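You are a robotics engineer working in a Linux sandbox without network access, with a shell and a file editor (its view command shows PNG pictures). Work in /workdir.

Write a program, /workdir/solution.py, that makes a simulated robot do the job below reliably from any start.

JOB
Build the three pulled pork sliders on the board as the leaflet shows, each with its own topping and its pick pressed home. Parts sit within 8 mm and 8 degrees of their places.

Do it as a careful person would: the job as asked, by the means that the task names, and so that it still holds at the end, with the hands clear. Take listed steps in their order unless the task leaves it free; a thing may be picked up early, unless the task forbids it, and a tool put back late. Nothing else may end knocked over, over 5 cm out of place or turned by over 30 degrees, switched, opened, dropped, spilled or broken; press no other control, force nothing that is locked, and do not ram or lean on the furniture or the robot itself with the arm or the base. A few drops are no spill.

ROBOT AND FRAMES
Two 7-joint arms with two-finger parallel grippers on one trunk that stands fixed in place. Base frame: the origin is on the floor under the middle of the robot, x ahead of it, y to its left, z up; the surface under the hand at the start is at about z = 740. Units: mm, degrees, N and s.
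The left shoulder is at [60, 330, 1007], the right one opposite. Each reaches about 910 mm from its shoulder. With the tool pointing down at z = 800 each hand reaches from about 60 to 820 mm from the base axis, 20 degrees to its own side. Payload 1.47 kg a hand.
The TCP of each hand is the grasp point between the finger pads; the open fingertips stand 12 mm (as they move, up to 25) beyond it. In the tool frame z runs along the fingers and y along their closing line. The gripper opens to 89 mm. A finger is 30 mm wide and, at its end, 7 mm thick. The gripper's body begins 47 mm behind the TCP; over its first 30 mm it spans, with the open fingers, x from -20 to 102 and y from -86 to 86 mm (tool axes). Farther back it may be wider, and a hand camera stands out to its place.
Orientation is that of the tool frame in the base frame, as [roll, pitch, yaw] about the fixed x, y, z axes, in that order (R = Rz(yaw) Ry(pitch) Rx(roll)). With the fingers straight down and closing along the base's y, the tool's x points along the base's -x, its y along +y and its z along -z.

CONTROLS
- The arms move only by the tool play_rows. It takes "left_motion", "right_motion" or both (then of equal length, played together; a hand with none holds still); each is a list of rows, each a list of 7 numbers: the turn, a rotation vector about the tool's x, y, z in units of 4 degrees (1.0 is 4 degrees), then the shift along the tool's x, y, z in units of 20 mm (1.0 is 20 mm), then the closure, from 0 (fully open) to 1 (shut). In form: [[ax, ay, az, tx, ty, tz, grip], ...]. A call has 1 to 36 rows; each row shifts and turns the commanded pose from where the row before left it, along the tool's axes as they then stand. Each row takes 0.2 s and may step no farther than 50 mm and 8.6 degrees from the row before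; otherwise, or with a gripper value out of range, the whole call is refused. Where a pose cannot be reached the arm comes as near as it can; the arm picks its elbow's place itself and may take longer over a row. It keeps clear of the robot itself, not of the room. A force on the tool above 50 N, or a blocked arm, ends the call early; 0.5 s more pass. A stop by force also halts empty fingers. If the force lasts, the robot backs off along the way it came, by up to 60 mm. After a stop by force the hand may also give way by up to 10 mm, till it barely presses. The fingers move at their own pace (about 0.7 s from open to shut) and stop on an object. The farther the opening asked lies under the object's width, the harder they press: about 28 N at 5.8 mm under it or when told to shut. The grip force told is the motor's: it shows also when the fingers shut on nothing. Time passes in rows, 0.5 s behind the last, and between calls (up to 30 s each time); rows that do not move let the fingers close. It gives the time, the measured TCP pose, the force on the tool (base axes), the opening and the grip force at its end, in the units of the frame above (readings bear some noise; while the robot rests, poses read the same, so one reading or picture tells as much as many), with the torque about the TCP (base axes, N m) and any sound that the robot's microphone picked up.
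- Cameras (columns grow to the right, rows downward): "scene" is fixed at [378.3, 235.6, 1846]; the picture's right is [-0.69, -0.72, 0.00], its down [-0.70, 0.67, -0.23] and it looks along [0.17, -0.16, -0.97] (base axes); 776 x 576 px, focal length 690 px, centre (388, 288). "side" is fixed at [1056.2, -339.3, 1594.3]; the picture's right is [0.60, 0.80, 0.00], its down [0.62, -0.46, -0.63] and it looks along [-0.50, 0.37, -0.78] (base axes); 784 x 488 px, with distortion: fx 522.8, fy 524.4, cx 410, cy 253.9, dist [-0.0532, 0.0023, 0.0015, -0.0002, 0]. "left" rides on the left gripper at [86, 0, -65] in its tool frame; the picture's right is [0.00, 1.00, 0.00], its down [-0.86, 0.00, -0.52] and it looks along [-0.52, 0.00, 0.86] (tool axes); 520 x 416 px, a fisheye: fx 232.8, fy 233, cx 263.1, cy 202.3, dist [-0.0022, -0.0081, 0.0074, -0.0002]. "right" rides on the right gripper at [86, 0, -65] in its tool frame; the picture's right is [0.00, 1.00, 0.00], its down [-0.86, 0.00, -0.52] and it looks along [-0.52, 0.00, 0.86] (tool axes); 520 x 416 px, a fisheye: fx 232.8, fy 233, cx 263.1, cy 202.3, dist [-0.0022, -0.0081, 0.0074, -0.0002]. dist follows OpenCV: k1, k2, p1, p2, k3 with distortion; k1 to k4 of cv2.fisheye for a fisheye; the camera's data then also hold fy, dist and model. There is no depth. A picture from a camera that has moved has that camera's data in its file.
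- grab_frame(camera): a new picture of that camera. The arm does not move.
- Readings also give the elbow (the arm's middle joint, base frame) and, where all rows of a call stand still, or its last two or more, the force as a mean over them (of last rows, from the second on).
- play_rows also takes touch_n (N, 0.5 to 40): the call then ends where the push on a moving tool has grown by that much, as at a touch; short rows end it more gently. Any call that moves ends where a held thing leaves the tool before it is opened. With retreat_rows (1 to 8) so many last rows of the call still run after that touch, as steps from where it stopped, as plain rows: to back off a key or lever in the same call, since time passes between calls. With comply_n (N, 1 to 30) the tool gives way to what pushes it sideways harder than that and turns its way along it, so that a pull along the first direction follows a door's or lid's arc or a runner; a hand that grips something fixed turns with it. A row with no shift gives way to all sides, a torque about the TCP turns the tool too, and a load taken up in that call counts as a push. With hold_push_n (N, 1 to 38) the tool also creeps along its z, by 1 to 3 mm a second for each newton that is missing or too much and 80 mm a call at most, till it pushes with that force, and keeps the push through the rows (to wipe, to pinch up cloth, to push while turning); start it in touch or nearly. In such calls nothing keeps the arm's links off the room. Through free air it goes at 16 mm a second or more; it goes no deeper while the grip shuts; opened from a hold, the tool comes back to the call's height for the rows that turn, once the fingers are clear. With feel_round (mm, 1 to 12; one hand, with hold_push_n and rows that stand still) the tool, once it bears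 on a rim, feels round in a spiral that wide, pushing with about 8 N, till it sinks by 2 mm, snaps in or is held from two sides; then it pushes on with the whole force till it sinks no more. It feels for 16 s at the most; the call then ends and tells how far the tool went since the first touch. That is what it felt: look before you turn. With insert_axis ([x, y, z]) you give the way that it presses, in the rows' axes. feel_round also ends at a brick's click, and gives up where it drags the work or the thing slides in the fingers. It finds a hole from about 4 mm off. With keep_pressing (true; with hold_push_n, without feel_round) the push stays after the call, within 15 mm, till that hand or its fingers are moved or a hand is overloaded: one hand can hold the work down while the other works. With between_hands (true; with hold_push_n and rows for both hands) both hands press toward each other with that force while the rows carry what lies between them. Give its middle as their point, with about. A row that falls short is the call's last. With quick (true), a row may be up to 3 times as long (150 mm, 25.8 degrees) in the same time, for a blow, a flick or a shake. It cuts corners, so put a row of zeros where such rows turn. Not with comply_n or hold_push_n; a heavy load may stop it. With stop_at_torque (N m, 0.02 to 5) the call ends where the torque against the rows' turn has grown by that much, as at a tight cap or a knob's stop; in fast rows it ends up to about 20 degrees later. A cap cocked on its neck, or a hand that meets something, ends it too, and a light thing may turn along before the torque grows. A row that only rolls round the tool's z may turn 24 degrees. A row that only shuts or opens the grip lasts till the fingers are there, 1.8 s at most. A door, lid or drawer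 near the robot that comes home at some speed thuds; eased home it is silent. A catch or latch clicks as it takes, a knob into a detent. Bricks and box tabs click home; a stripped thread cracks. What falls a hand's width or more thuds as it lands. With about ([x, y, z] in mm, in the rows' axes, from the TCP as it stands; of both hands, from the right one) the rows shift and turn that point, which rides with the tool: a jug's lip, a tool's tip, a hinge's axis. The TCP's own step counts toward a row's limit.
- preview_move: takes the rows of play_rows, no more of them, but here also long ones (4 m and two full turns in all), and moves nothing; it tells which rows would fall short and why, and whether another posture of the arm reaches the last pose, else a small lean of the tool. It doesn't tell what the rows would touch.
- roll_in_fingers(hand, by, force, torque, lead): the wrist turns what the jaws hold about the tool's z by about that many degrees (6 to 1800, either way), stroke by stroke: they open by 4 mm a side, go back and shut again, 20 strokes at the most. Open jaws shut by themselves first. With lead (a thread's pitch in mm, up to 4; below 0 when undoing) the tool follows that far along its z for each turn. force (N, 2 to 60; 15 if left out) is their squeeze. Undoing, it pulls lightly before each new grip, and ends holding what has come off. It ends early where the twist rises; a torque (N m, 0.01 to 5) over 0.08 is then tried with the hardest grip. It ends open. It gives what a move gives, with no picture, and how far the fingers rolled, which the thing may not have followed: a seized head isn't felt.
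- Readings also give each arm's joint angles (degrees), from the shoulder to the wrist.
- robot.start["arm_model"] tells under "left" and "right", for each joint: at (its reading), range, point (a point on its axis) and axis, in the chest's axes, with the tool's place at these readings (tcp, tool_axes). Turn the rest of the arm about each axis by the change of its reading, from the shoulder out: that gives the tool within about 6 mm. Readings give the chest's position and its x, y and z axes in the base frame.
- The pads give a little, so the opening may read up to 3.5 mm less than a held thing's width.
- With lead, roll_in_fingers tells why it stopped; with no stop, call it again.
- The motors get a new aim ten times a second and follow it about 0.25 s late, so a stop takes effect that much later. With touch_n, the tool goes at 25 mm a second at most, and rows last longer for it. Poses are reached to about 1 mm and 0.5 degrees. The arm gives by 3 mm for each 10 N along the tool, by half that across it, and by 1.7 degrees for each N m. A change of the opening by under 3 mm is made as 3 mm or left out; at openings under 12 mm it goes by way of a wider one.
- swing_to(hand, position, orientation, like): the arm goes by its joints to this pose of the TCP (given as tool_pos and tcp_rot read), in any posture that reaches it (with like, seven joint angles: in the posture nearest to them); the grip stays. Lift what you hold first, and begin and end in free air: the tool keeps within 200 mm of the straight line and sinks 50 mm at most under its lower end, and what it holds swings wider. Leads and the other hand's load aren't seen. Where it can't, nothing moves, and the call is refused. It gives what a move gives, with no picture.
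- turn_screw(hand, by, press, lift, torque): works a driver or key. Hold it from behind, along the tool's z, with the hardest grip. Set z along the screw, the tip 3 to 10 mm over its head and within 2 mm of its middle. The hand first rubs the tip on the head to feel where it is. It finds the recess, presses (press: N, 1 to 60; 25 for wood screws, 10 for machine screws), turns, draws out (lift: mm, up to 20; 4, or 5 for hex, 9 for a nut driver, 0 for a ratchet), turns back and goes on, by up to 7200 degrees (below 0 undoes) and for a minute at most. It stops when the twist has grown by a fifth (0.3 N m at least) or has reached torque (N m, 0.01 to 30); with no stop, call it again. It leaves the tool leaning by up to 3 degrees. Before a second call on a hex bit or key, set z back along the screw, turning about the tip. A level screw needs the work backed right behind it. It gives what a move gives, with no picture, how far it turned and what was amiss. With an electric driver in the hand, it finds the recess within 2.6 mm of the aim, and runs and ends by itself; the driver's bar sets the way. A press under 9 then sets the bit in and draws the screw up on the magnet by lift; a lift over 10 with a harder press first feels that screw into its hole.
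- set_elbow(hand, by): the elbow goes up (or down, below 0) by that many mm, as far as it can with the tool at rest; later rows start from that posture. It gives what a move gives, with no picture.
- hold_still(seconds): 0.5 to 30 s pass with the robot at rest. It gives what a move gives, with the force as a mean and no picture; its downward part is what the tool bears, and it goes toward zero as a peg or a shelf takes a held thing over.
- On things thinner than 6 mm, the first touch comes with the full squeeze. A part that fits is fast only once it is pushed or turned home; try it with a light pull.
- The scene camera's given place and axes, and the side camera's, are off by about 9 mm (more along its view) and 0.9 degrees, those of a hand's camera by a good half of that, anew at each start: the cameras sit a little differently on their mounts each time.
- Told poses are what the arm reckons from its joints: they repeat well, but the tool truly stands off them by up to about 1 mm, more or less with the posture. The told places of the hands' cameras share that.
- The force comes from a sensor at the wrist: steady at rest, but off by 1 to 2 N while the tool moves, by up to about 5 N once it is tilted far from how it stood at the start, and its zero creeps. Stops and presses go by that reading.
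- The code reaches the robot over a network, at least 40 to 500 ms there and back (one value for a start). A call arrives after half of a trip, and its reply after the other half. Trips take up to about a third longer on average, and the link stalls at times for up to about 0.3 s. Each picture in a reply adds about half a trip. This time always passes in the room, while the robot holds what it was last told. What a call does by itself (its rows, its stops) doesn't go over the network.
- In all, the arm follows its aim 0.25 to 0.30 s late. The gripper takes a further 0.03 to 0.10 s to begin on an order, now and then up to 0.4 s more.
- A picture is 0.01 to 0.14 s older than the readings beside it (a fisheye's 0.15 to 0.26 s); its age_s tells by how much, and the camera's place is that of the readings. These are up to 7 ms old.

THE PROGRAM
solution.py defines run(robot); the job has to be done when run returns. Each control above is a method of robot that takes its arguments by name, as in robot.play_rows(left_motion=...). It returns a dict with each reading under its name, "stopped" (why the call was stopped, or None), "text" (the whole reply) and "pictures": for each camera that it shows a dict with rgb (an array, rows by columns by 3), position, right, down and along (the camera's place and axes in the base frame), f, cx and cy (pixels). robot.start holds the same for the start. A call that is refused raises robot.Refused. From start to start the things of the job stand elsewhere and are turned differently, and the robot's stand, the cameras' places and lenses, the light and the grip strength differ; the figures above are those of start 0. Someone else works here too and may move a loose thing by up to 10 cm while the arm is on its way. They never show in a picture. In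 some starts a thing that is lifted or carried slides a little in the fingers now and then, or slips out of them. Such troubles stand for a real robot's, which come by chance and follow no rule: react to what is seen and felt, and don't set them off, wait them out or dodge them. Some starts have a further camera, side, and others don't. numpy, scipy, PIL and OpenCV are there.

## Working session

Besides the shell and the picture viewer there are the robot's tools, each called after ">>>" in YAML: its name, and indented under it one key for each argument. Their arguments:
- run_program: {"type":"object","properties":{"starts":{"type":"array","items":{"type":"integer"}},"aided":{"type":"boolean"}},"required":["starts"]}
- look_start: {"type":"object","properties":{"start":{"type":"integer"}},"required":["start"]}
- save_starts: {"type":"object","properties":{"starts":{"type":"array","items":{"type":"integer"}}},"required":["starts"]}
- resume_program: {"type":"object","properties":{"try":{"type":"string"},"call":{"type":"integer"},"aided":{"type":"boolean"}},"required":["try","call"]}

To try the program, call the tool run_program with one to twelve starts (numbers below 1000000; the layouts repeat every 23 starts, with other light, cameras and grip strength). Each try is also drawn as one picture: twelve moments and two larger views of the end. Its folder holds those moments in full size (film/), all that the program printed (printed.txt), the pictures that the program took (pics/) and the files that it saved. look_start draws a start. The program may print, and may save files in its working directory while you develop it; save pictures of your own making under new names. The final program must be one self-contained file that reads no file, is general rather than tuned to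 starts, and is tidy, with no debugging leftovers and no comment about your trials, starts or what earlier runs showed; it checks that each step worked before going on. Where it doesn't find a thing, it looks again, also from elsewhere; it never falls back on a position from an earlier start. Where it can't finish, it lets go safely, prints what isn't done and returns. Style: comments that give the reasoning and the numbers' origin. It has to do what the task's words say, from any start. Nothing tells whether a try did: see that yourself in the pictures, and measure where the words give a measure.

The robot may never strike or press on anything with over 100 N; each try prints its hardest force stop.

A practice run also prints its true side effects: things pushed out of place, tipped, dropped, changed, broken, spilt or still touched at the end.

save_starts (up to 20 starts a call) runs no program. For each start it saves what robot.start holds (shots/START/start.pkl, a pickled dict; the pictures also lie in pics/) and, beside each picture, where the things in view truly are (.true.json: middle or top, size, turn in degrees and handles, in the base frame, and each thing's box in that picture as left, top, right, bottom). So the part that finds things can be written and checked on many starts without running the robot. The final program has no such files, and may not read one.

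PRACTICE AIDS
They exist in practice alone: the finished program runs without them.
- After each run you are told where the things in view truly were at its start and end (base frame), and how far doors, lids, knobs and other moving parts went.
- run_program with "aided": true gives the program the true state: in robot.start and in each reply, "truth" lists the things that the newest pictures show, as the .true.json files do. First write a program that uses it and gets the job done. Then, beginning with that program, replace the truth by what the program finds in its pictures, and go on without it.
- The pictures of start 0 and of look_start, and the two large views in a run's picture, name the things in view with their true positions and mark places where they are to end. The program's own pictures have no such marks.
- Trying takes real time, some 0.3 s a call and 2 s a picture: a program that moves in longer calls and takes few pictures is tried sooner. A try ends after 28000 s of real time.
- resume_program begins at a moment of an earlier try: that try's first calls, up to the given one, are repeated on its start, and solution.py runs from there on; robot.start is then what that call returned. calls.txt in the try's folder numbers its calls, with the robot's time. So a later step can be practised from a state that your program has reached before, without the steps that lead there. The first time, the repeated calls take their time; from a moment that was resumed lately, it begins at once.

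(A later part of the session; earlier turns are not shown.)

>>> run_program:
  starts: [361,362,363,364,365,366,367,368,369,370,371,372]

```text
start 361: the program ran to its end; ended at 519 s after 324 calls; force stops 0; side effects: none; picture: runs/100_start361/film.png
truly, at the start (base frame, mm): slider board middle [525.0, 123.0, 749.0], turned -162.0 degrees; bun bottom middle [675.0, 537.0, 752.0], turned -89.0 degrees; pulled pork portion middle [697.0, -117.0, 753.0], turned -82.0 degrees; coleslaw portion middle [524.0, -126.0, 749.0], turned -102.0 degrees; bun top middle [769.0, 539.0, 757.0], turned -89.0 degrees; bun bottom middle [677.0, 453.0, 752.0], turned -89.0 degrees; pulled pork portion middle [708.0, -202.0, 753.0], turned -82.0 degrees; pickle slice middle [508.0, -202.0, 749.0], turned -102.0 degrees; bun top middle [771.0, 455.0, 757.0], turned -89.0 degrees; bun bottom middle [679.0, 368.0, 752.0], turned -89.0 degrees; pulled pork portion middle [720.0, -286.0, 753.0], turned -82.0 degrees; onion slice middle [541.0, -49.0, 749.0], turned -102.0 degrees; bun top middle [772.0, 370.0, 757.0], turned -89.0 degrees; yellow pick middle [765.0, 139.0, 777.0], turned -122.0 degrees; green pick middle [741.0, 101.0, 777.0], turned -122.0 degrees; purple pick middle [789.0, 177.0, 777.0], turned -122.0 degrees
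truly, at the end (base frame, mm): slider board middle [525.0, 123.0, 749.0], turned -162.0 degrees; bun bottom middle [441.0, 96.0, 766.0], turned -168.0 degrees; pulled pork portion middle [609.0, 150.0, 783.0], turned -61.0 degrees; coleslaw portion middle [609.0, 151.0, 797.0], turned -85.0 degrees; bun top middle [439.0, 94.0, 815.0], turned -135.0 degrees; bun bottom middle [525.0, 123.0, 766.0], turned -123.0 degrees; pulled pork portion middle [523.0, 122.0, 783.0], turned -50.0 degrees; pickle slice middle [525.0, 122.0, 797.0], turned -74.0 degrees; bun top middle [527.0, 122.0, 815.0], turned -124.0 degrees; bun bottom middle [609.0, 150.0, 766.0], turned -111.0 degrees; pulled pork portion middle [440.0, 94.0, 783.0], turned -37.0 degrees; onion slice middle [440.0, 95.0, 797.0], turned -84.0 degrees; bun top middle [610.0, 151.0, 815.0], turned -110.0 degrees; yellow pick middle [610.0, 151.0, 838.0], turned -124.0 degrees; green pick middle [527.0, 122.0, 838.0], turned -127.0 degrees; purple pick middle [439.0, 94.0, 838.0], turned -142.0 degrees
The three sliders are built.

start 362: the program ran to its end; ended at 873 s after 494 calls; force stops 0; side effects: none; picture: runs/100_start362/film.png
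truly, at the start (base frame, mm): slider board middle [519.0, 100.0, 749.0], turned 68.0 degrees; bun bottom middle [670.0, 530.0, 752.0], turned -107.0 degrees; pulled pork portion middle [767.0, -88.0, 753.0], turned -101.0 degrees; coleslaw portion middle [558.0, -207.0, 749.0], turned -81.0 degrees; bun top middle [760.0, 502.0, 757.0], turned -107.0 degrees; bun bottom middle [645.0, 449.0, 752.0], turned -107.0 degrees; pulled pork portion middle [751.0, -171.0, 753.0], turned -101.0 degrees; pickle slice middle [570.0, -284.0, 749.0], turned -81.0 degrees; bun top middle [734.0, 421.0, 757.0], turned -107.0 degrees; bun bottom middle [620.0, 368.0, 752.0], turned -107.0 degrees; pulled pork portion middle [735.0, -255.0, 753.0], turned -101.0 degrees; onion slice middle [545.0, -130.0, 749.0], turned -81.0 degrees; bun top middle [709.0, 340.0, 757.0], turned -107.0 degrees; yellow pick middle [742.0, 154.0, 777.0], turned -74.0 degrees; green pick middle [754.0, 111.0, 777.0], turned -74.0 degrees; purple pick middle [729.0, 197.0, 777.0], turned -74.0 degrees
truly, at the end (base frame, mm): slider board middle [519.0, 100.0, 749.0], turned 68.0 degrees; bun bottom middle [486.0, 20.0, 766.0], turned -161.0 degrees; pulled pork portion middle [519.0, 101.0, 783.0], turned 52.0 degrees; coleslaw portion middle [551.0, 183.0, 797.0], turned -49.0 degrees; bun top middle [485.0, 18.0, 815.0], turned -159.0 degrees; bun bottom middle [521.0, 101.0, 766.0], turned -145.0 degrees; pulled pork portion middle [554.0, 182.0, 783.0], turned -56.0 degrees; pickle slice middle [520.0, 100.0, 797.0], turned -28.0 degrees; bun top middle [520.0, 101.0, 815.0], turned -142.0 degrees; bun bottom middle [552.0, 182.0, 766.0], turned -128.0 degrees; pulled pork portion middle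 [486.0, 16.0, 783.0], turned -59.0 degrees; onion slice middle [485.0, 18.0, 797.0], turned -64.0 degrees; bun top middle [554.0, 183.0, 815.0], turned -140.0 degrees; yellow pick middle [554.0, 183.0, 838.0], turned -76.0 degrees; green pick middle [520.0, 101.0, 838.0], turned -85.0 degrees; purple pick middle [485.0, 18.0, 838.0], turned -98.0 degrees
Setback: the pulled pork slipped out of the fingers.
Setback: the fingers got no clean hold of the pulled pork.
Setback: the fingers got no clean hold of the pulled pork.
Setback: the fingers got no clean hold of the pulled pork.
Setback: the pulled pork of slider 2 is not in its place.
The three sliders are built.

start 363: the program ran to its end; ended at 615 s after 359 calls; force stops 0; side effects: none; picture: runs/100_start363/film.png
truly, at the start (base frame, mm): slider board middle [555.0, 63.0, 749.0], turned -148.0 degrees; bun bottom middle [623.0, 463.0, 752.0], turned -75.0 degrees; pulled pork portion middle [741.0, -175.0, 753.0], turned -89.0 degrees; coleslaw portion middle [586.0, -252.0, 749.0], turned -95.0 degrees; bun top middle [714.0, 487.0, 757.0], turned -75.0 degrees; bun bottom middle [645.0, 381.0, 752.0], turned -75.0 degrees; pulled pork portion middle [743.0, -259.0, 753.0], turned -89.0 degrees; pickle slice middle [579.0, -330.0, 749.0], turned -95.0 degrees; bun top middle [736.0, 405.0, 757.0], turned -75.0 degrees; bun bottom middle [667.0, 299.0, 752.0], turned -75.0 degrees; pulled pork portion middle [745.0, -344.0, 753.0], turned -89.0 degrees; onion slice middle [592.0, -174.0, 749.0], turned -95.0 degrees; bun top middle [758.0, 323.0, 757.0], turned -75.0 degrees; yellow pick middle [756.0, 18.0, 777.0], turned -84.0 degrees; green pick middle [761.0, -27.0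, 777.0], turned -84.0 degrees; purple pick middle [751.0, 63.0, 777.0], turned -84.0 degrees
truly, at the end (base frame, mm): slider board middle [555.0, 63.0, 749.0], turned -148.0 degrees; bun bottom middle [478.0, 16.0, 766.0], turned -95.0 degrees; pulled pork portion middle [631.0, 109.0, 783.0], turned -64.0 degrees; coleslaw portion middle [630.0, 109.0, 797.0], turned -66.0 degrees; bun top middle [479.0, 14.0, 815.0], turned -126.0 degrees; bun bottom middle [555.0, 60.0, 766.0], turned -125.0 degrees; pulled pork portion middle [554.0, 61.0, 783.0], turned -57.0 degrees; pickle slice middle [554.0, 63.0, 797.0], turned -57.0 degrees; bun top middle [557.0, 62.0, 815.0], turned -107.0 degrees; bun bottom middle [629.0, 109.0, 766.0], turned -86.0 degrees; pulled pork portion middle [480.0, 14.0, 783.0], turned -48.0 degrees; onion slice middle [481.0, 17.0, 797.0], turned -72.0 degrees; bun top middle [632.0, 109.0, 815.0], turned -80.0 degrees; yellow pick middle [632.0, 109.0, 838.0], turned -81.0 degrees; green pick middle [557.0, 62.0, 838.0], turned -68.0 degrees; purple pick middle [479.0, 14.0, 838.0], turned -99.0 degrees
Setback: the bun bottom slipped out of the fingers.
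The three sliders are built.

start 364: the program ran to its end; ended at 500 s after 322 calls; force stops 0; side effects: none; picture: runs/100_start364/film.png
truly, at the start (base frame, mm): slider board middle [585.0, 60.0, 749.0], turned 125.0 degrees; bun bottom middle [650.0, 473.0, 752.0], turned -82.0 degrees; pulled pork portion middle [735.0, -184.0, 753.0], turned -92.0 degrees; coleslaw portion middle [576.0, -262.0, 749.0], turned -97.0 degrees; bun top middle [743.0, 487.0, 757.0], turned -82.0 degrees; bun bottom middle [662.0, 389.0, 752.0], turned -82.0 degrees; pulled pork portion middle [733.0, -269.0, 753.0], turned -92.0 degrees; pickle slice middle [566.0, -339.0, 749.0], turned -97.0 degrees; bun top middle [755.0, 403.0, 757.0], turned -82.0 degrees; bun bottom middle [675.0, 305.0, 752.0], turned -82.0 degrees; pulled pork portion middle [730.0, -354.0, 753.0], turned -92.0 degrees; onion slice middle [586.0, -185.0, 749.0], turned -97.0 degrees; bun top middle [768.0, 319.0, 757.0], turned -82.0 degrees; yellow pick middle [771.0, 19.0, 777.0], turned -93.0 degrees; green pick middle [769.0, -26.0, 777.0], turned -93.0 degrees; purple pick middle [774.0, 64.0, 777.0], turned -93.0 degrees
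truly, at the end (base frame, mm): slider board middle [585.0, 60.0, 749.0], turned 125.0 degrees; bun bottom middle [533.0, 133.0, 766.0], turned -118.0 degrees; pulled pork portion middle [636.0, -13.0, 783.0], turned -75.0 degrees; coleslaw portion middle [533.0, 130.0, 797.0], turned -61.0 degrees; bun top middle [533.0, 132.0, 815.0], turned -87.0 degrees; bun bottom middle [584.0, 59.0, 766.0], turned -114.0 degrees; pulled pork portion middle [584.0, 59.0, 783.0], turned -60.0 degrees; pickle slice middle [584.0, 60.0, 796.0], turned 0.0 degrees; bun top middle [586.0, 62.0, 814.0], turned -115.0 degrees; bun bottom middle [636.0, -12.0, 766.0], turned -94.0 degrees; pulled pork portion middle [533.0, 131.0, 783.0], turned -46.0 degrees; onion slice middle [635.0, -12.0, 797.0], turned -84.0 degrees; bun top middle [636.0, -13.0, 815.0], turned -110.0 degrees; yellow pick middle [533.0, 132.0, 838.0], turned -92.0 degrees; green pick middle [586.0, 62.0, 837.0], turned -80.0 degrees; purple pick middle [636.0, -13.0, 838.0], turned -103.0 degrees
The three sliders are built.

start 365: the program ran to its end; ended at 521 s after 321 calls; force stops 0; side effects: none; picture: runs/100_start365/film.png
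truly, at the start (base frame, mm): slider board middle [516.0, 60.0, 749.0], turned 21.0 degrees; bun bottom middle [620.0, 483.0, 752.0], turned -117.0 degrees; pulled pork portion middle [766.0, -170.0, 753.0], turned -94.0 degrees; coleslaw portion middle [547.0, -228.0, 749.0], turned -85.0 degrees; bun top middle [703.0, 440.0, 757.0], turned -117.0 degrees; bun bottom middle [581.0, 407.0, 752.0], turned -117.0 degrees; pulled pork portion middle [761.0, -255.0, 753.0], turned -94.0 degrees; pickle slice middle [554.0, -305.0, 749.0], turned -85.0 degrees; bun top middle [665.0, 364.0, 757.0], turned -117.0 degrees; bun bottom middle [542.0, 331.0, 752.0], turned -117.0 degrees; pulled pork portion middle [755.0, -340.0, 753.0], turned -94.0 degrees; onion slice middle [541.0, -150.0, 749.0], turned -85.0 degrees; bun top middle [626.0, 289.0, 757.0], turned -117.0 degrees; yellow pick middle [735.0, 71.0, 777.0], turned -92.0 degrees; green pick middle [733.0, 26.0, 777.0], turned -92.0 degrees; purple pick middle [737.0, 116.0, 777.0], turned -92.0 degrees
truly, at the end (base frame, mm): slider board middle [516.0, 60.0, 749.0], turned 21.0 degrees; bun bottom middle [433.0, 30.0, 766.0], turned -173.0 degrees; pulled pork portion middle [599.0, 90.0, 783.0], turned -68.0 degrees; coleslaw portion middle [598.0, 91.0, 797.0], turned -59.0 degrees; bun top middle [433.0, 28.0, 815.0], turned -165.0 degrees; bun bottom middle [515.0, 61.0, 766.0], turned -156.0 degrees; pulled pork portion middle [515.0, 59.0, 783.0], turned -59.0 degrees; pickle slice middle [518.0, 60.0, 796.0], turned -47.0 degrees; bun top middle [516.0, 60.0, 814.0], turned -152.0 degrees; bun bottom middle [599.0, 92.0, 766.0], turned -141.0 degrees; pulled pork portion middle [432.0,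 29.0, 783.0], turned -49.0 degrees; onion slice middle [435.0, 28.0, 797.0], turned -61.0 degrees; bun top middle [600.0, 92.0, 815.0], turned -137.0 degrees; yellow pick middle [600.0, 92.0, 838.0], turned -95.0 degrees; green pick middle [516.0, 60.0, 837.0], turned -98.0 degrees; purple pick middle [433.0, 28.0, 838.0], turned -114.0 degrees
The three sliders are built.

start 366: the program ran to its end; ended at 548 s after 330 calls; force stops 0; side effects: none; picture: runs/100_start366/film.png
truly, at the start (base frame, mm): slider board middle [499.0, 119.0, 749.0], turned -23.0 degrees; bun bottom middle [565.0, 509.0, 752.0], turned -114.0 degrees; pulled pork portion middle [715.0, -70.0, 753.0], turned -85.0 degrees; coleslaw portion middle [537.0, -194.0, 749.0], turned -69.0 degrees; bun top middle [651.0, 470.0, 757.0], turned -114.0 degrees; bun bottom middle [530.0, 431.0, 752.0], turned -114.0 degrees; pulled pork portion middle [723.0, -154.0, 753.0], turned -85.0 degrees; pickle slice middle [565.0, -267.0, 749.0], turned -69.0 degrees; bun top middle [616.0, 393.0, 757.0], turned -114.0 degrees; bun bottom middle [496.0, 354.0, 752.0], turned -114.0 degrees; pulled pork portion middle [731.0, -239.0, 753.0], turned -85.0 degrees; onion slice middle [509.0, -121.0, 749.0], turned -69.0 degrees; bun top middle [581.0, 315.0, 757.0], turned -114.0 degrees; yellow pick middle [771.0, 79.0, 777.0], turned -79.0 degrees; green pick middle [779.0, 35.0, 777.0], turned -79.0 degrees; purple pick middle [762.0, 123.0, 777.0], turned -79.0 degrees
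truly, at the end (base frame, mm): slider board middle [499.0, 119.0, 749.0], turned -23.0 degrees; bun bottom middle [419.0, 153.0, 766.0], turned -161.0 degrees; pulled pork portion middle [579.0, 83.0, 783.0], turned -67.0 degrees; coleslaw portion middle [417.0, 152.0, 797.0], turned -31.0 degrees; bun top middle [419.0, 153.0, 815.0], turned -152.0 degrees; bun bottom middle [498.0, 119.0, 766.0], turned -152.0 degrees; pulled pork portion middle [418.0, 154.0, 783.0], turned -53.0 degrees; pickle slice middle [499.0, 118.0, 796.0], turned 29.0 degrees; bun top middle [502.0, 119.0, 814.0], turned -149.0 degrees; bun bottom middle [581.0, 84.0, 766.0], turned -142.0 degrees; pulled pork portion middle [497.0, 118.0, 783.0], turned -46.0 degrees; onion slice middle [580.0, 85.0, 797.0], turned -55.0 degrees; bun top middle [582.0, 84.0, 815.0], turned -138.0 degrees; yellow pick middle [419.0, 153.0, 838.0], turned -86.0 degrees; green pick middle [502.0, 119.0, 837.0], turned -83.0 degrees; purple pick middle [582.0, 84.0, 838.0], turned -89.0 degrees
The three sliders are built.

start 367: the program ran to its end; ended at 518 s after 324 calls; force stops 0; side effects: none; picture: runs/100_start367/film.png
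truly, at the start (base frame, mm): slider board middle [472.0, -18.0, 749.0], turned 179.0 degrees; bun bottom middle [561.0, 379.0, 752.0], turned -105.0 degrees; pulled pork portion middle [749.0, -273.0, 753.0], turned -93.0 degrees; coleslaw portion middle [586.0, -259.0, 749.0], turned -97.0 degrees; bun top middle [651.0, 354.0, 757.0], turned -105.0 degrees; bun bottom middle [538.0, 297.0, 752.0], turned -105.0 degrees; pulled pork portion middle [744.0, -358.0, 753.0], turned -93.0 degrees; pickle slice middle [576.0, -337.0, 749.0], turned -97.0 degrees; bun top middle [629.0, 272.0, 757.0], turned -105.0 degrees; bun bottom middle [515.0, 215.0, 752.0], turned -105.0 degrees; pulled pork portion middle [740.0, -443.0, 753.0], turned -93.0 degrees; onion slice middle [596.0, -182.0, 749.0], turned -97.0 degrees; bun top middle [606.0, 190.0, 757.0], turned -105.0 degrees; yellow pick middle [688.0, 39.0, 777.0], turned -103.0 degrees; green pick middle [678.0, -5.0, 777.0], turned -103.0 degrees; purple pick middle [698.0, 83.0, 777.0], turned -103.0 degrees
truly, at the end (base frame, mm): slider board middle [472.0, -18.0, 749.0], turned 179.0 degrees; bun bottom middle [382.0, -16.0, 766.0], turned -159.0 degrees; pulled pork portion middle [561.0, -19.0, 783.0], turned -67.0 degrees; coleslaw portion middle [561.0, -20.0, 797.0], turned -72.0 degrees; bun top middle [384.0, -16.0, 815.0], turned -153.0 degrees; bun bottom middle [472.0, -17.0, 766.0], turned -140.0 degrees; pulled pork portion middle [472.0, -19.0, 783.0], turned -53.0 degrees; pickle slice middle [473.0, -18.0, 796.0], turned -59.0 degrees; bun top middle [475.0, -17.0, 814.0], turned -141.0 degrees; bun bottom middle [561.0, -18.0, 766.0], turned -125.0 degrees; pulled pork portion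 middle [383.0, -17.0, 783.0], turned -39.0 degrees; onion slice middle [385.0, -17.0, 797.0], turned -69.0 degrees; bun top middle [562.0, -20.0, 815.0], turned -126.0 degrees; yellow pick middle [562.0, -20.0, 838.0], turned -113.0 degrees; green pick middle [475.0, -17.0, 837.0], turned -94.0 degrees; purple pick middle [384.0, -16.0, 838.0], turned -128.0 degrees
The three sliders are built.

start 368: the program ran to its end; ended at 656 s after 363 calls; force stops 0; side effects: none; picture: runs/100_start368/film.png
truly, at the start (base frame, mm): slider board middle [504.0, 106.0, 749.0], turned -109.0 degrees; bun bottom middle [579.0, 522.0, 752.0], turned -75.0 degrees; pulled pork portion middle [728.0, -112.0, 753.0], turned -86.0 degrees; coleslaw portion middle [569.0, -245.0, 749.0], turned -76.0 degrees; bun top middle [670.0, 546.0, 757.0], turned -75.0 degrees; bun bottom middle [601.0, 440.0, 752.0], turned -75.0 degrees; pulled pork portion middle [735.0, -197.0, 753.0], turned -86.0 degrees; pickle slice middle [588.0, -321.0, 749.0], turned -76.0 degrees; bun top middle [692.0, 464.0, 757.0], turned -75.0 degrees; bun bottom middle [623.0, 358.0, 752.0], turned -75.0 degrees; pulled pork portion middle [742.0, -282.0, 753.0], turned -86.0 degrees; onion slice middle [549.0, -169.0, 749.0], turned -76.0 degrees; bun top middle [714.0, 382.0, 757.0], turned -75.0 degrees; yellow pick middle [681.0, 136.0, 777.0], turned -123.0 degrees; green pick middle [657.0, 98.0, 777.0], turned -123.0 degrees; purple pick middle [706.0, 173.0, 777.0], turned -123.0 degrees
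truly, at the end (base frame, mm): slider board middle [504.0, 106.0, 749.0], turned -109.0 degrees; bun bottom middle [475.0, 22.0, 766.0], turned -101.0 degrees; pulled pork portion middle [532.0, 189.0, 783.0], turned -83.0 degrees; coleslaw portion middle [533.0, 189.0, 797.0], turned -37.0 degrees; bun top middle [477.0, 20.0, 815.0], turned -101.0 degrees; bun bottom middle [506.0, 105.0, 766.0], turned -113.0 degrees; pulled pork portion middle [504.0, 104.0, 783.0], turned -53.0 degrees; pickle slice middle [504.0, 105.0, 796.0], turned -31.0 degrees; bun top middle [506.0, 105.0, 815.0], turned -114.0 degrees; bun bottom middle [532.0, 189.0, 766.0], turned -80.0 degrees; pulled pork portion middle [475.0, 21.0, 783.0], turned -49.0 degrees; onion slice middle [475.0, 21.0, 797.0], turned -54.0 degrees; bun top middle [535.0, 188.0, 815.0], turned -95.0 degrees; yellow pick middle [535.0, 188.0, 838.0], turned -122.0 degrees; green pick middle [506.0, 105.0, 837.0], turned -129.0 degrees; purple pick middle [477.0, 20.0, 838.0], turned -147.0 degrees
Setback: the pickle slipped out of the fingers.
The three sliders are built.

start 369: the program ran to its end; ended at 517 s after 317 calls; force stops 0; side effects: none; picture: runs/100_start369/film.png
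truly, at the start (base frame, mm): slider board middle [443.0, 39.0, 749.0], turned 40.0 degrees; bun bottom middle [552.0, 430.0, 752.0], turned -73.0 degrees; pulled pork portion middle [692.0, -129.0, 753.0], turned -74.0 degrees; coleslaw portion middle [526.0, -270.0, 749.0], turned -90.0 degrees; bun top middle [642.0, 457.0, 757.0], turned -73.0 degrees; bun bottom middle [577.0, 348.0, 752.0], turned -73.0 degrees; pulled pork portion middle [715.0, -210.0, 753.0], turned -74.0 degrees; pickle slice middle [526.0, -348.0, 749.0], turned -90.0 degrees; bun top middle [667.0, 376.0, 757.0], turned -73.0 degrees; bun bottom middle [602.0, 267.0, 752.0], turned -73.0 degrees; pulled pork portion middle [739.0, -292.0, 753.0], turned -74.0 degrees; onion slice middle [526.0, -192.0, 749.0], turned -90.0 degrees; bun top middle [692.0, 294.0, 757.0], turned -73.0 degrees; yellow pick middle [693.0, 78.0, 777.0], turned -61.0 degrees; green pick middle [714.0, 38.0, 777.0], turned -61.0 degrees; purple pick middle [671.0, 117.0, 777.0], turned -61.0 degrees
truly, at the end (base frame, mm): slider board middle [443.0, 39.0, 749.0], turned 40.0 degrees; bun bottom middle [377.0, -18.0, 766.0], turned -131.0 degrees; pulled pork portion middle [510.0, 96.0, 783.0], turned -48.0 degrees; coleslaw portion middle [510.0, 96.0, 797.0], turned -54.0 degrees; bun top middle [376.0, -19.0, 815.0], turned -132.0 degrees; bun bottom middle [443.0, 38.0, 766.0], turned -98.0 degrees; pulled pork portion middle [442.0, 40.0, 783.0], turned -40.0 degrees; pickle slice middle [445.0, 39.0, 796.0], turned -43.0 degrees; bun top middle [444.0, 39.0, 814.0], turned -116.0 degrees; bun bottom middle [510.0, 97.0, 766.0], turned -94.0 degrees; pulled pork portion middle [374.0, -17.0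, 783.0], turned -33.0 degrees; onion slice middle [376.0, -17.0, 797.0], turned -62.0 degrees; bun top middle [512.0, 94.0, 815.0], turned -98.0 degrees; yellow pick middle [512.0, 94.0, 838.0], turned -67.0 degrees; green pick middle [444.0, 39.0, 837.0], turned -75.0 degrees; purple pick middle [376.0, -19.0, 838.0], turned -90.0 degrees
The three sliders are built.

start 370: the program ran to its end; ended at 597 s after 322 calls; force stops 0; side effects: none; picture: runs/100_start370/film.png
truly, at the start (base frame, mm): slider board middle [661.0, 105.0, 749.0], turned -84.0 degrees; bun bottom middle [587.0, 508.0, 752.0], turned -89.0 degrees; pulled pork portion middle [713.0, -123.0, 753.0], turned -97.0 degrees; coleslaw portion middle [540.0, -238.0, 749.0], turned -96.0 degrees; bun top middle [681.0, 510.0, 757.0], turned -89.0 degrees; bun bottom middle [589.0, 423.0, 752.0], turned -89.0 degrees; pulled pork portion middle [704.0, -208.0, 753.0], turned -97.0 degrees; pickle slice middle [532.0, -316.0, 749.0], turned -96.0 degrees; bun top middle [683.0, 426.0, 757.0], turned -89.0 degrees; bun bottom middle [592.0, 338.0, 752.0], turned -89.0 degrees; pulled pork portion middle [694.0, -292.0, 753.0], turned -97.0 degrees; onion slice middle [549.0, -161.0, 749.0], turned -96.0 degrees; bun top middle [686.0, 341.0, 757.0], turned -89.0 degrees; yellow pick middle [770.0, 100.0, 777.0], turned -90.0 degrees; green pick middle [770.0, 55.0, 777.0], turned -90.0 degrees; purple pick middle [770.0, 145.0, 777.0], turned -90.0 degrees
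truly, at the end (base frame, mm): slider board middle [662.0, 105.0, 749.0], turned -84.0 degrees; bun bottom middle [652.0, 192.0, 766.0], turned -120.0 degrees; pulled pork portion middle [671.0, 17.0, 783.0], turned -85.0 degrees; coleslaw portion middle [651.0, 193.0, 797.0], turned -60.0 degrees; bun top middle [651.0, 193.0, 815.0], turned -116.0 degrees; bun bottom middle [662.0, 105.0, 766.0], turned -120.0 degrees; pulled pork portion middle [661.0, 105.0, 783.0], turned -70.0 degrees; pickle slice middle [661.0, 103.0, 796.0], turned -62.0 degrees; bun top middle [663.0, 105.0, 814.0], turned -119.0 degrees; bun bottom middle [670.0, 16.0, 766.0], turned -117.0 degrees; pulled pork portion middle [651.0, 192.0, 783.0], turned -59.0 degrees; onion slice middle [672.0, 17.0, 797.0], turned -86.0 degrees; bun top middle [671.0, 15.0, 815.0], turned -117.0 degrees; yellow pick middle [651.0, 193.0, 838.0], turned -71.0 degrees; green pick middle [663.0, 105.0, 837.0], turned -105.0 degrees; purple pick middle [671.0, 15.0, 838.0], turned -103.0 degrees
The three sliders are built.

start 371: the program ran to its end; ended at 647 s after 415 calls; force stops 0; side effects: none; picture: runs/100_start371/film.png
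truly, at the start (base frame, mm): slider board middle [521.0, -33.0, 749.0], turned -31.0 degrees; bun bottom middle [590.0, 417.0, 752.0], turned -105.0 degrees; pulled pork portion middle [736.0, -242.0, 753.0], turned -91.0 degrees; coleslaw portion middle [591.0, -305.0, 749.0], turned -95.0 degrees; bun top middle [680.0, 393.0, 757.0], turned -105.0 degrees; bun bottom middle [568.0, 335.0, 752.0], turned -105.0 degrees; pulled pork portion middle [735.0, -327.0, 753.0], turned -91.0 degrees; pickle slice middle [585.0, -382.0, 749.0], turned -95.0 degrees; bun top middle [658.0, 311.0, 757.0], turned -105.0 degrees; bun bottom middle [545.0, 253.0, 752.0], turned -105.0 degrees; pulled pork portion middle [734.0, -412.0, 753.0], turned -91.0 degrees; onion slice middle [597.0, -227.0, 749.0], turned -95.0 degrees; bun top middle [636.0, 229.0, 757.0], turned -105.0 degrees; yellow pick middle [778.0, 17.0, 777.0], turned -87.0 degrees; green pick middle [781.0, -28.0, 777.0], turned -87.0 degrees; purple pick middle [776.0, 62.0, 777.0], turned -87.0 degrees
truly, at the end (base frame, mm): slider board middle [521.0, -33.0, 749.0], turned -31.0 degrees; bun bottom middle [445.0, 12.0, 766.0], turned -155.0 degrees; pulled pork portion middle [596.0, -80.0, 783.0], turned -74.0 degrees; coleslaw portion middle [444.0, 12.0, 797.0], turned -56.0 degrees; bun top middle [446.0, 12.0, 815.0], turned -166.0 degrees; bun bottom middle [521.0, -34.0, 766.0], turned -144.0 degrees; pulled pork portion middle [520.0, -36.0, 783.0], turned -58.0 degrees; pickle slice middle [520.0, -33.0, 796.0], turned -57.0 degrees; bun top middle [523.0, -33.0, 814.0], turned -140.0 degrees; bun bottom middle [597.0, -79.0, 766.0], turned -134.0 degrees; pulled pork portion middle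 [445.0, 9.0, 783.0], turned -42.0 degrees; onion slice middle [597.0, -79.0, 797.0], turned -79.0 degrees; bun top middle [598.0, -79.0, 815.0], turned -132.0 degrees; yellow pick middle [446.0, 12.0, 838.0], turned -103.0 degrees; green pick middle [523.0, -33.0, 837.0], turned -78.0 degrees; purple pick middle [598.0, -79.0, 838.0], turned -104.0 degrees
Setback: the onion slipped out of the fingers.
Setback: the bun top slipped out of the fingers.
The three sliders are built.

start 372: the program ran to its end; ended at 880 s after 542 calls; force stops 0; side effects: none; picture: runs/100_start372/film.png
truly, at the start (base frame, mm): slider board middle [615.0, 73.0, 749.0], turned -169.0 degrees; bun bottom middle [552.0, 430.0, 752.0], turned -92.0 degrees; pulled pork portion middle [711.0, -147.0, 753.0], turned -75.0 degrees; coleslaw portion middle [527.0, -235.0, 749.0], turned -72.0 degrees; bun top middle [646.0, 426.0, 757.0], turned -92.0 degrees; bun bottom middle [549.0, 345.0, 752.0], turned -92.0 degrees; pulled pork portion middle [733.0, -229.0, 753.0], turned -75.0 degrees; pickle slice middle [551.0, -309.0, 749.0], turned -72.0 degrees; bun top middle [643.0, 342.0, 757.0], turned -92.0 degrees; bun bottom middle [546.0, 260.0, 752.0], turned -92.0 degrees; pulled pork portion middle [755.0, -311.0, 753.0], turned -75.0 degrees; onion slice middle [503.0, -160.0, 749.0], turned -72.0 degrees; bun top middle [640.0, 257.0, 757.0], turned -92.0 degrees; yellow pick middle [803.0, 5.0, 777.0], turned -90.0 degrees; green pick middle [802.0, -40.0, 777.0], turned -90.0 degrees; purple pick middle [803.0, 50.0, 777.0], turned -90.0 degrees
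truly, at the end (base frame, mm): slider board middle [615.0, 73.0, 749.0], turned -169.0 degrees; bun bottom middle [528.0, 55.0, 766.0], turned -129.0 degrees; pulled pork portion middle [701.0, 91.0, 783.0], turned -57.0 degrees; coleslaw portion middle [701.0, 91.0, 797.0], turned -51.0 degrees; bun top middle [528.0, 56.0, 815.0], turned -149.0 degrees; bun bottom middle [615.0, 73.0, 766.0], turned -119.0 degrees; pulled pork portion middle [616.0, 73.0, 783.0], turned -46.0 degrees; pickle slice middle [614.0, 74.0, 796.0], turned -71.0 degrees; bun top middle [615.0, 73.0, 814.0], turned -119.0 degrees; bun bottom middle [701.0, 91.0, 766.0], turned -103.0 degrees; pulled pork portion middle [527.0, 55.0, 783.0], turned -63.0 degrees; onion slice middle [527.0, 55.0, 797.0], turned -55.0 degrees; bun top middle [703.0, 89.0, 815.0], turned -105.0 degrees; yellow pick middle [703.0, 89.0, 838.0], turned -71.0 degrees; green pick middle [615.0, 73.0, 837.0], turned -76.0 degrees; purple pick middle [528.0, 56.0, 838.0], turned -71.0 degrees
Setback: the pickle slipped out of the fingers.
Setback: the pulled pork of slider 3 is not in its place.
Setback: the bun bottom of slider 3 is not in its place.
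The three sliders are built.
```

View /workdir/runs/100_start372/film.png

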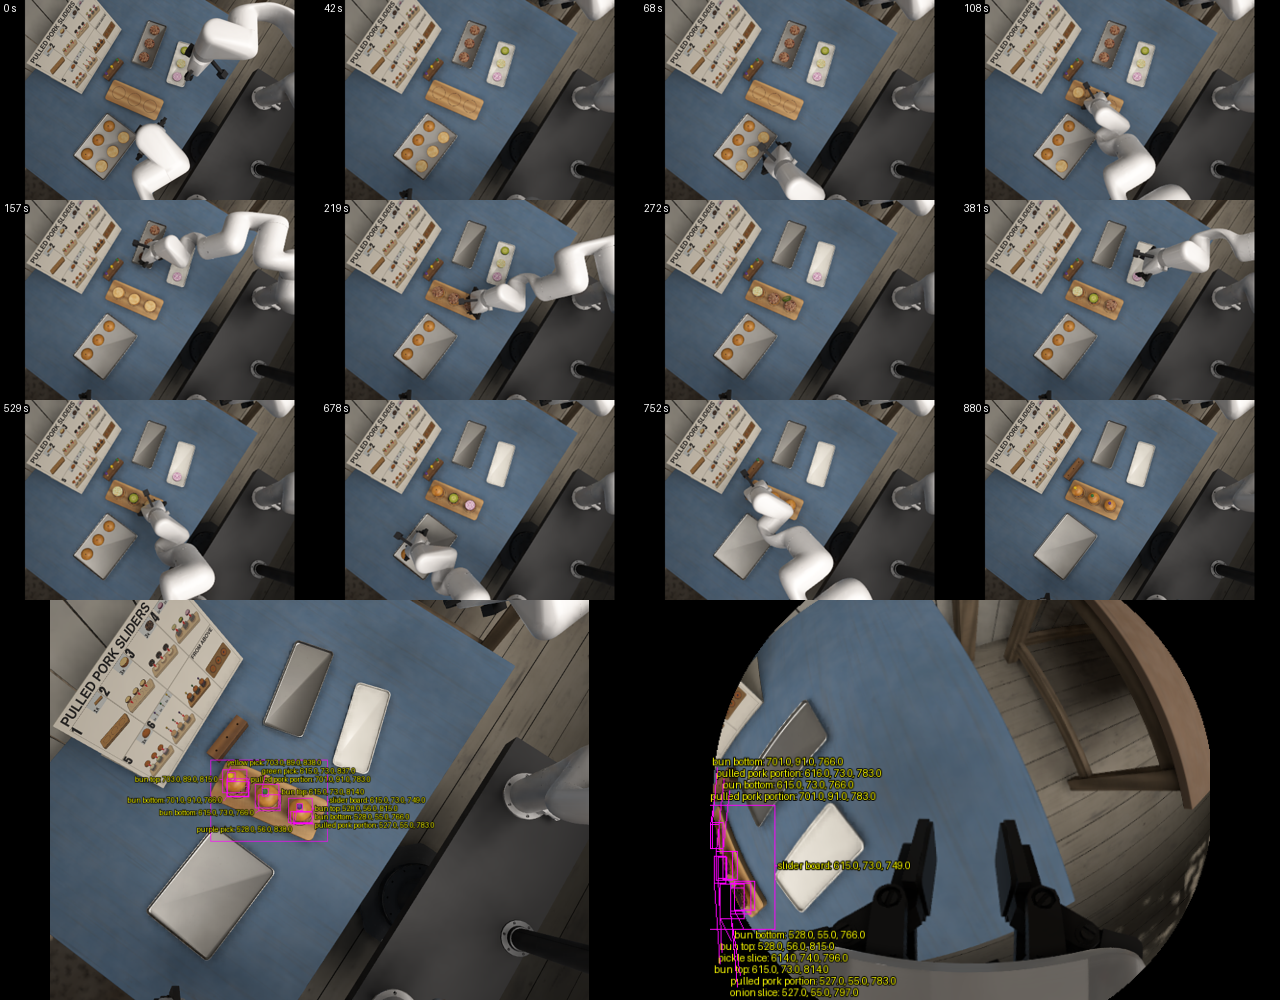

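```bash
cd /workdir && cat w/judge.py | head -40; cat w/pics.py; ls runs/100_start372/pics | wc -l; ls runs/100_start372/pics | grep -v json | tr '\n' ' ' | cut -c1-2500; head -5 runs/100_start372/calls.txt | cut -c1-250
```

```text
# usage: judge.py < pasted "truly, at the end" lines  (kept for reference)
# usage: pics.py RUN_startN n1 n2 ... -> w/a.png (crops of the program's pictures by call number)
import sys,glob,cv2,numpy as np
ims=[]
for n in sys.argv[2:]:
    f=glob.glob(f'/workdir/runs/{sys.argv[1]}/pics/{int(n):03d}_*.png')[0]
    im=cv2.imread(f)
    im=im[60:360,110:410] if im.shape[1]==520 else cv2.resize(im,(300,300))
    im=cv2.resize(im,(400,400),interpolation=cv2.INTER_CUBIC); cv2.putText(im,f.split('/')[-1],(5,18),0,0.6,(0,0,255),2); ims.append(im)
while len(ims)%3: ims.append(ims[0]*0)
cv2.imwrite('/workdir/w/a.png',np.vstack([np.hstack(ims[i:i+3]) for i in range(0,len(ims),3)]))
290
000_left.png 000_right.png 000_scene.png 000_side.png 006_scene.png 009_right.png 011_right.png 013_right.png 016_right.png 018_right.png 021_right.png 027_left.png 030_left.png 032_left.png 034_left.png 037_left.png 039_left.png 044_left.png 047_left.png 050_left.png 057_left.png 065_left.png 068_left.png 071_left.png 076_left.png 085_left.png 087_left.png 091_left.png 096_left.png 104_left.png 108_right.png 110_right.png 113_right.png 118_right.png 126_right.png 128_right.png 132_right.png 137_right.png 144_right.png 147_right.png 150_right.png 155_right.png 163_right.png 165_right.png 168_right.png 173_right.png 181_right.png 183_right.png 186_right.png 200_left.png 202_left.png 204_left.png 206_left.png 208_left.png 211_left.png 214_left.png 226_left.png 228_left.png 230_left.png 232_left.png 234_left.png 238_left.png 241_left.png 244_left.png 248_left.png 256_left.png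 259_right.png 262_right.png 267_right.png 270_right.png 281_left.png 283_left.png 285_left.png 287_left.png 289_left.png 293_right.png 299_right.png 311_left.png 313_left.png 316_left.png 318_left.png 320_left.png 323_left.png 326_left.png 329_left.png 334_left.png 337_left.png 346_left.png 349_left.png 351_left.png 353_left.png 355_left.png 358_left.png 361_left.png 364_left.png 369_left.png 377_left.png 379_left.png 381_scene.png 383_left.png 385_left.png 387_left.png 389_left.png 392_left.png 395_left.png 399_left.png 403_left.png 410_left.png 413_right.png 415_right.png 417_right.png 420_right.png 422_right.png 425_right.png 428_right.png 431_right.png 435_right.png 443_right.png 446_left.png 449_left.png 453_left.png 460_left.png 462_left.png 466_left.png 470_left.png 477_left.png 479_left.png 482_left.png 487_left.png 494_left.png 496_left.png 499_left.png 504_left.png 522_left.png 529_right.png 532_right.png 538_right.png 557_right.png 560_left.png 563_left.png 569_left.png 586_left.png 588_left.png 590_left.png 592_left.png 
1 3.9 s swing_to
2 7.8 s swing_to
3 8.9 s play_rows
4 9.9 s play_rows
5 10.1 s grab_frame
```

```bash
cd /workdir && python3 w/pics.py 100_start372 168 200 208 214 226 244 267 270 281 299 311 323
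```

```text
(no output)
```

View /workdir/w/a.png

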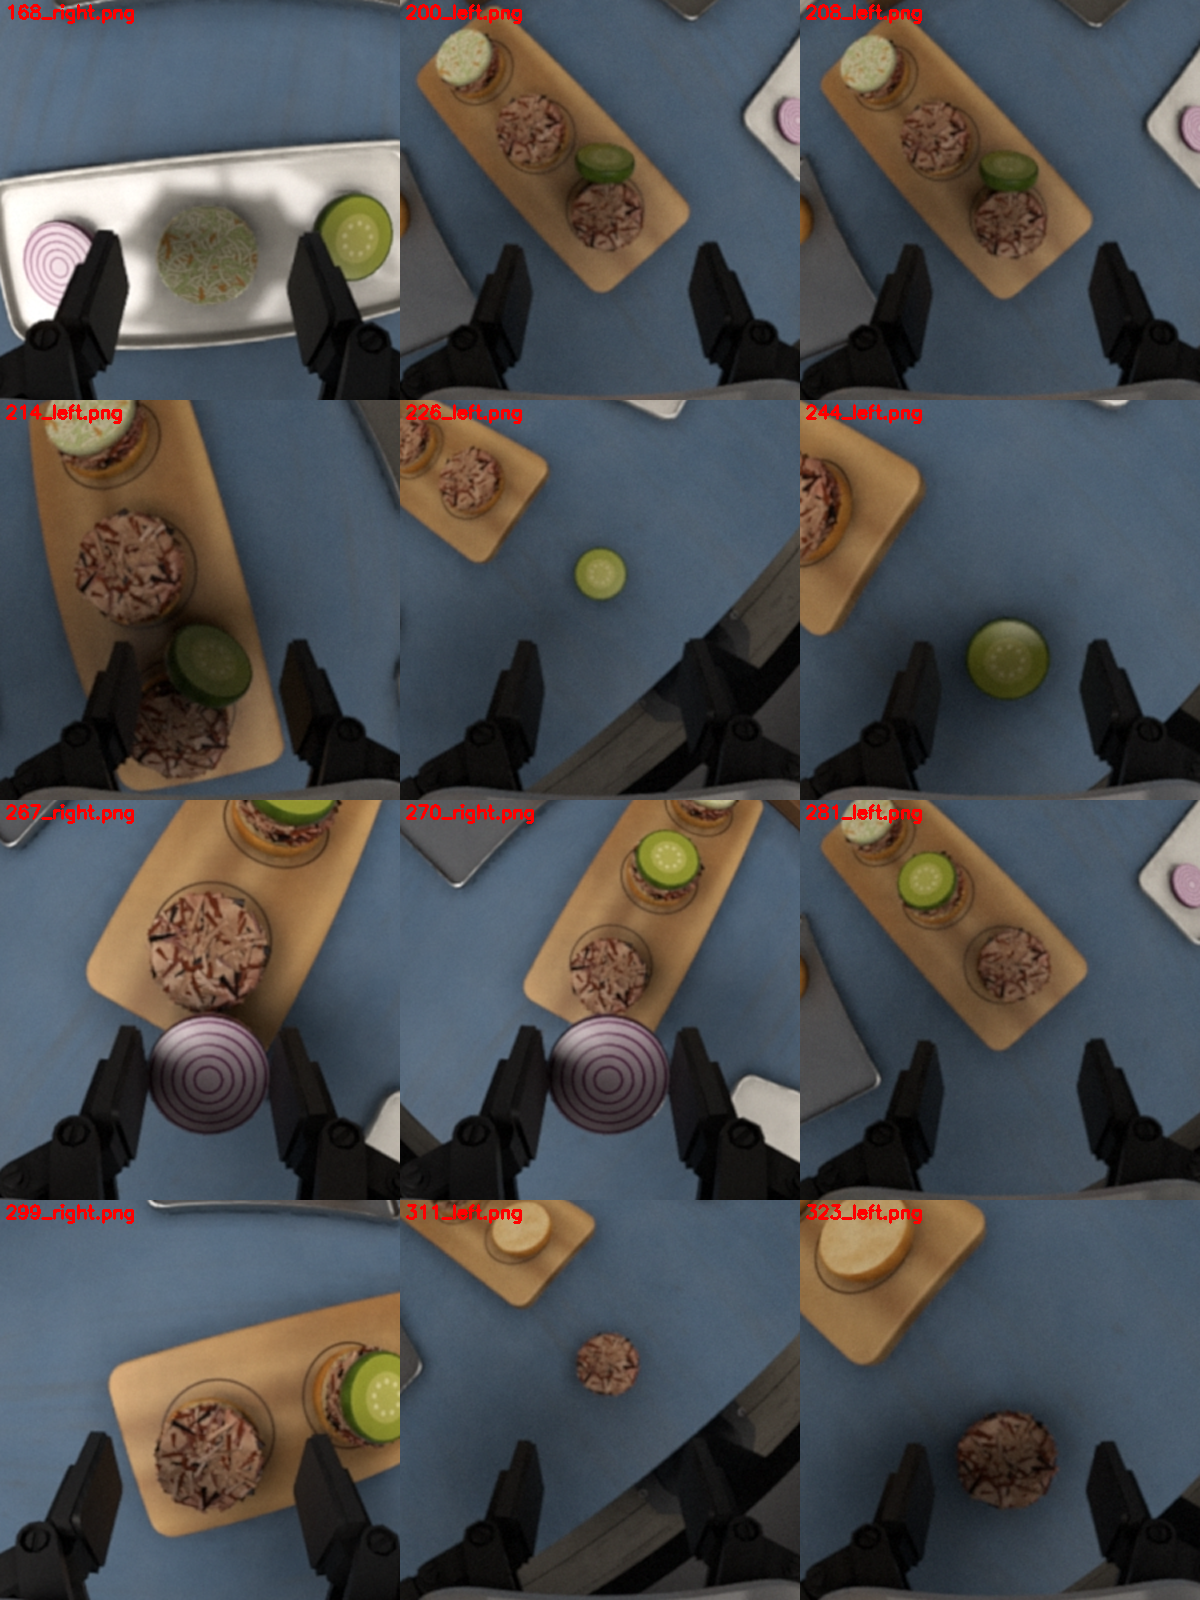

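```bash
cd /workdir && ls runs/100_start362/pics | grep -v json | sed 's/.png//' | tr '\n' ' ' | cut -c300-1500; grep -n -i "stop\|left the" runs/100_start362/calls.txt | head
```

```text
 127_right 130_right 132_right 134_right 136_right 140_right 143_right 146_right 157_right 160_right 162_right 164_right 166_right 170_right 173_right 176_right 187_right 190_right 192_right 194_right 196_right 200_right 203_right 206_right 216_right 219_right 221_right 223_right 225_right 228_right 232_right 235_right 239_right 247_right 249_right 252_right 258_right 265_right 268_left 271_left 273_left 275_left 277_left 279_left 285_left 296_left 298_left 301_left 303_left 305_left 308_left 311_left 314_left 319_left 326_left 329_right 331_right 333_right 336_right 341_right 348_right 350_right 352_right 355_right 360_right 367_right 369_right 372_right 377_right 384_right 386_right 389_right 393_right 401_right 404_left 407_left 412_left 422_left 424_left 427_left 431_left 438_left 440_left 444_left 449_left 456_left 458_left 461_left 467_left 483_left 485_left 488_left 494_left 511_left 513_left 516_left 522_left 538_left 540_left 542_left 544_left 
```

```bash
cd /workdir && python3 w/pics.py 100_start362 127 146 157 176 187 206 216 235 265 279 285 296
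```

```text
(no output)
```

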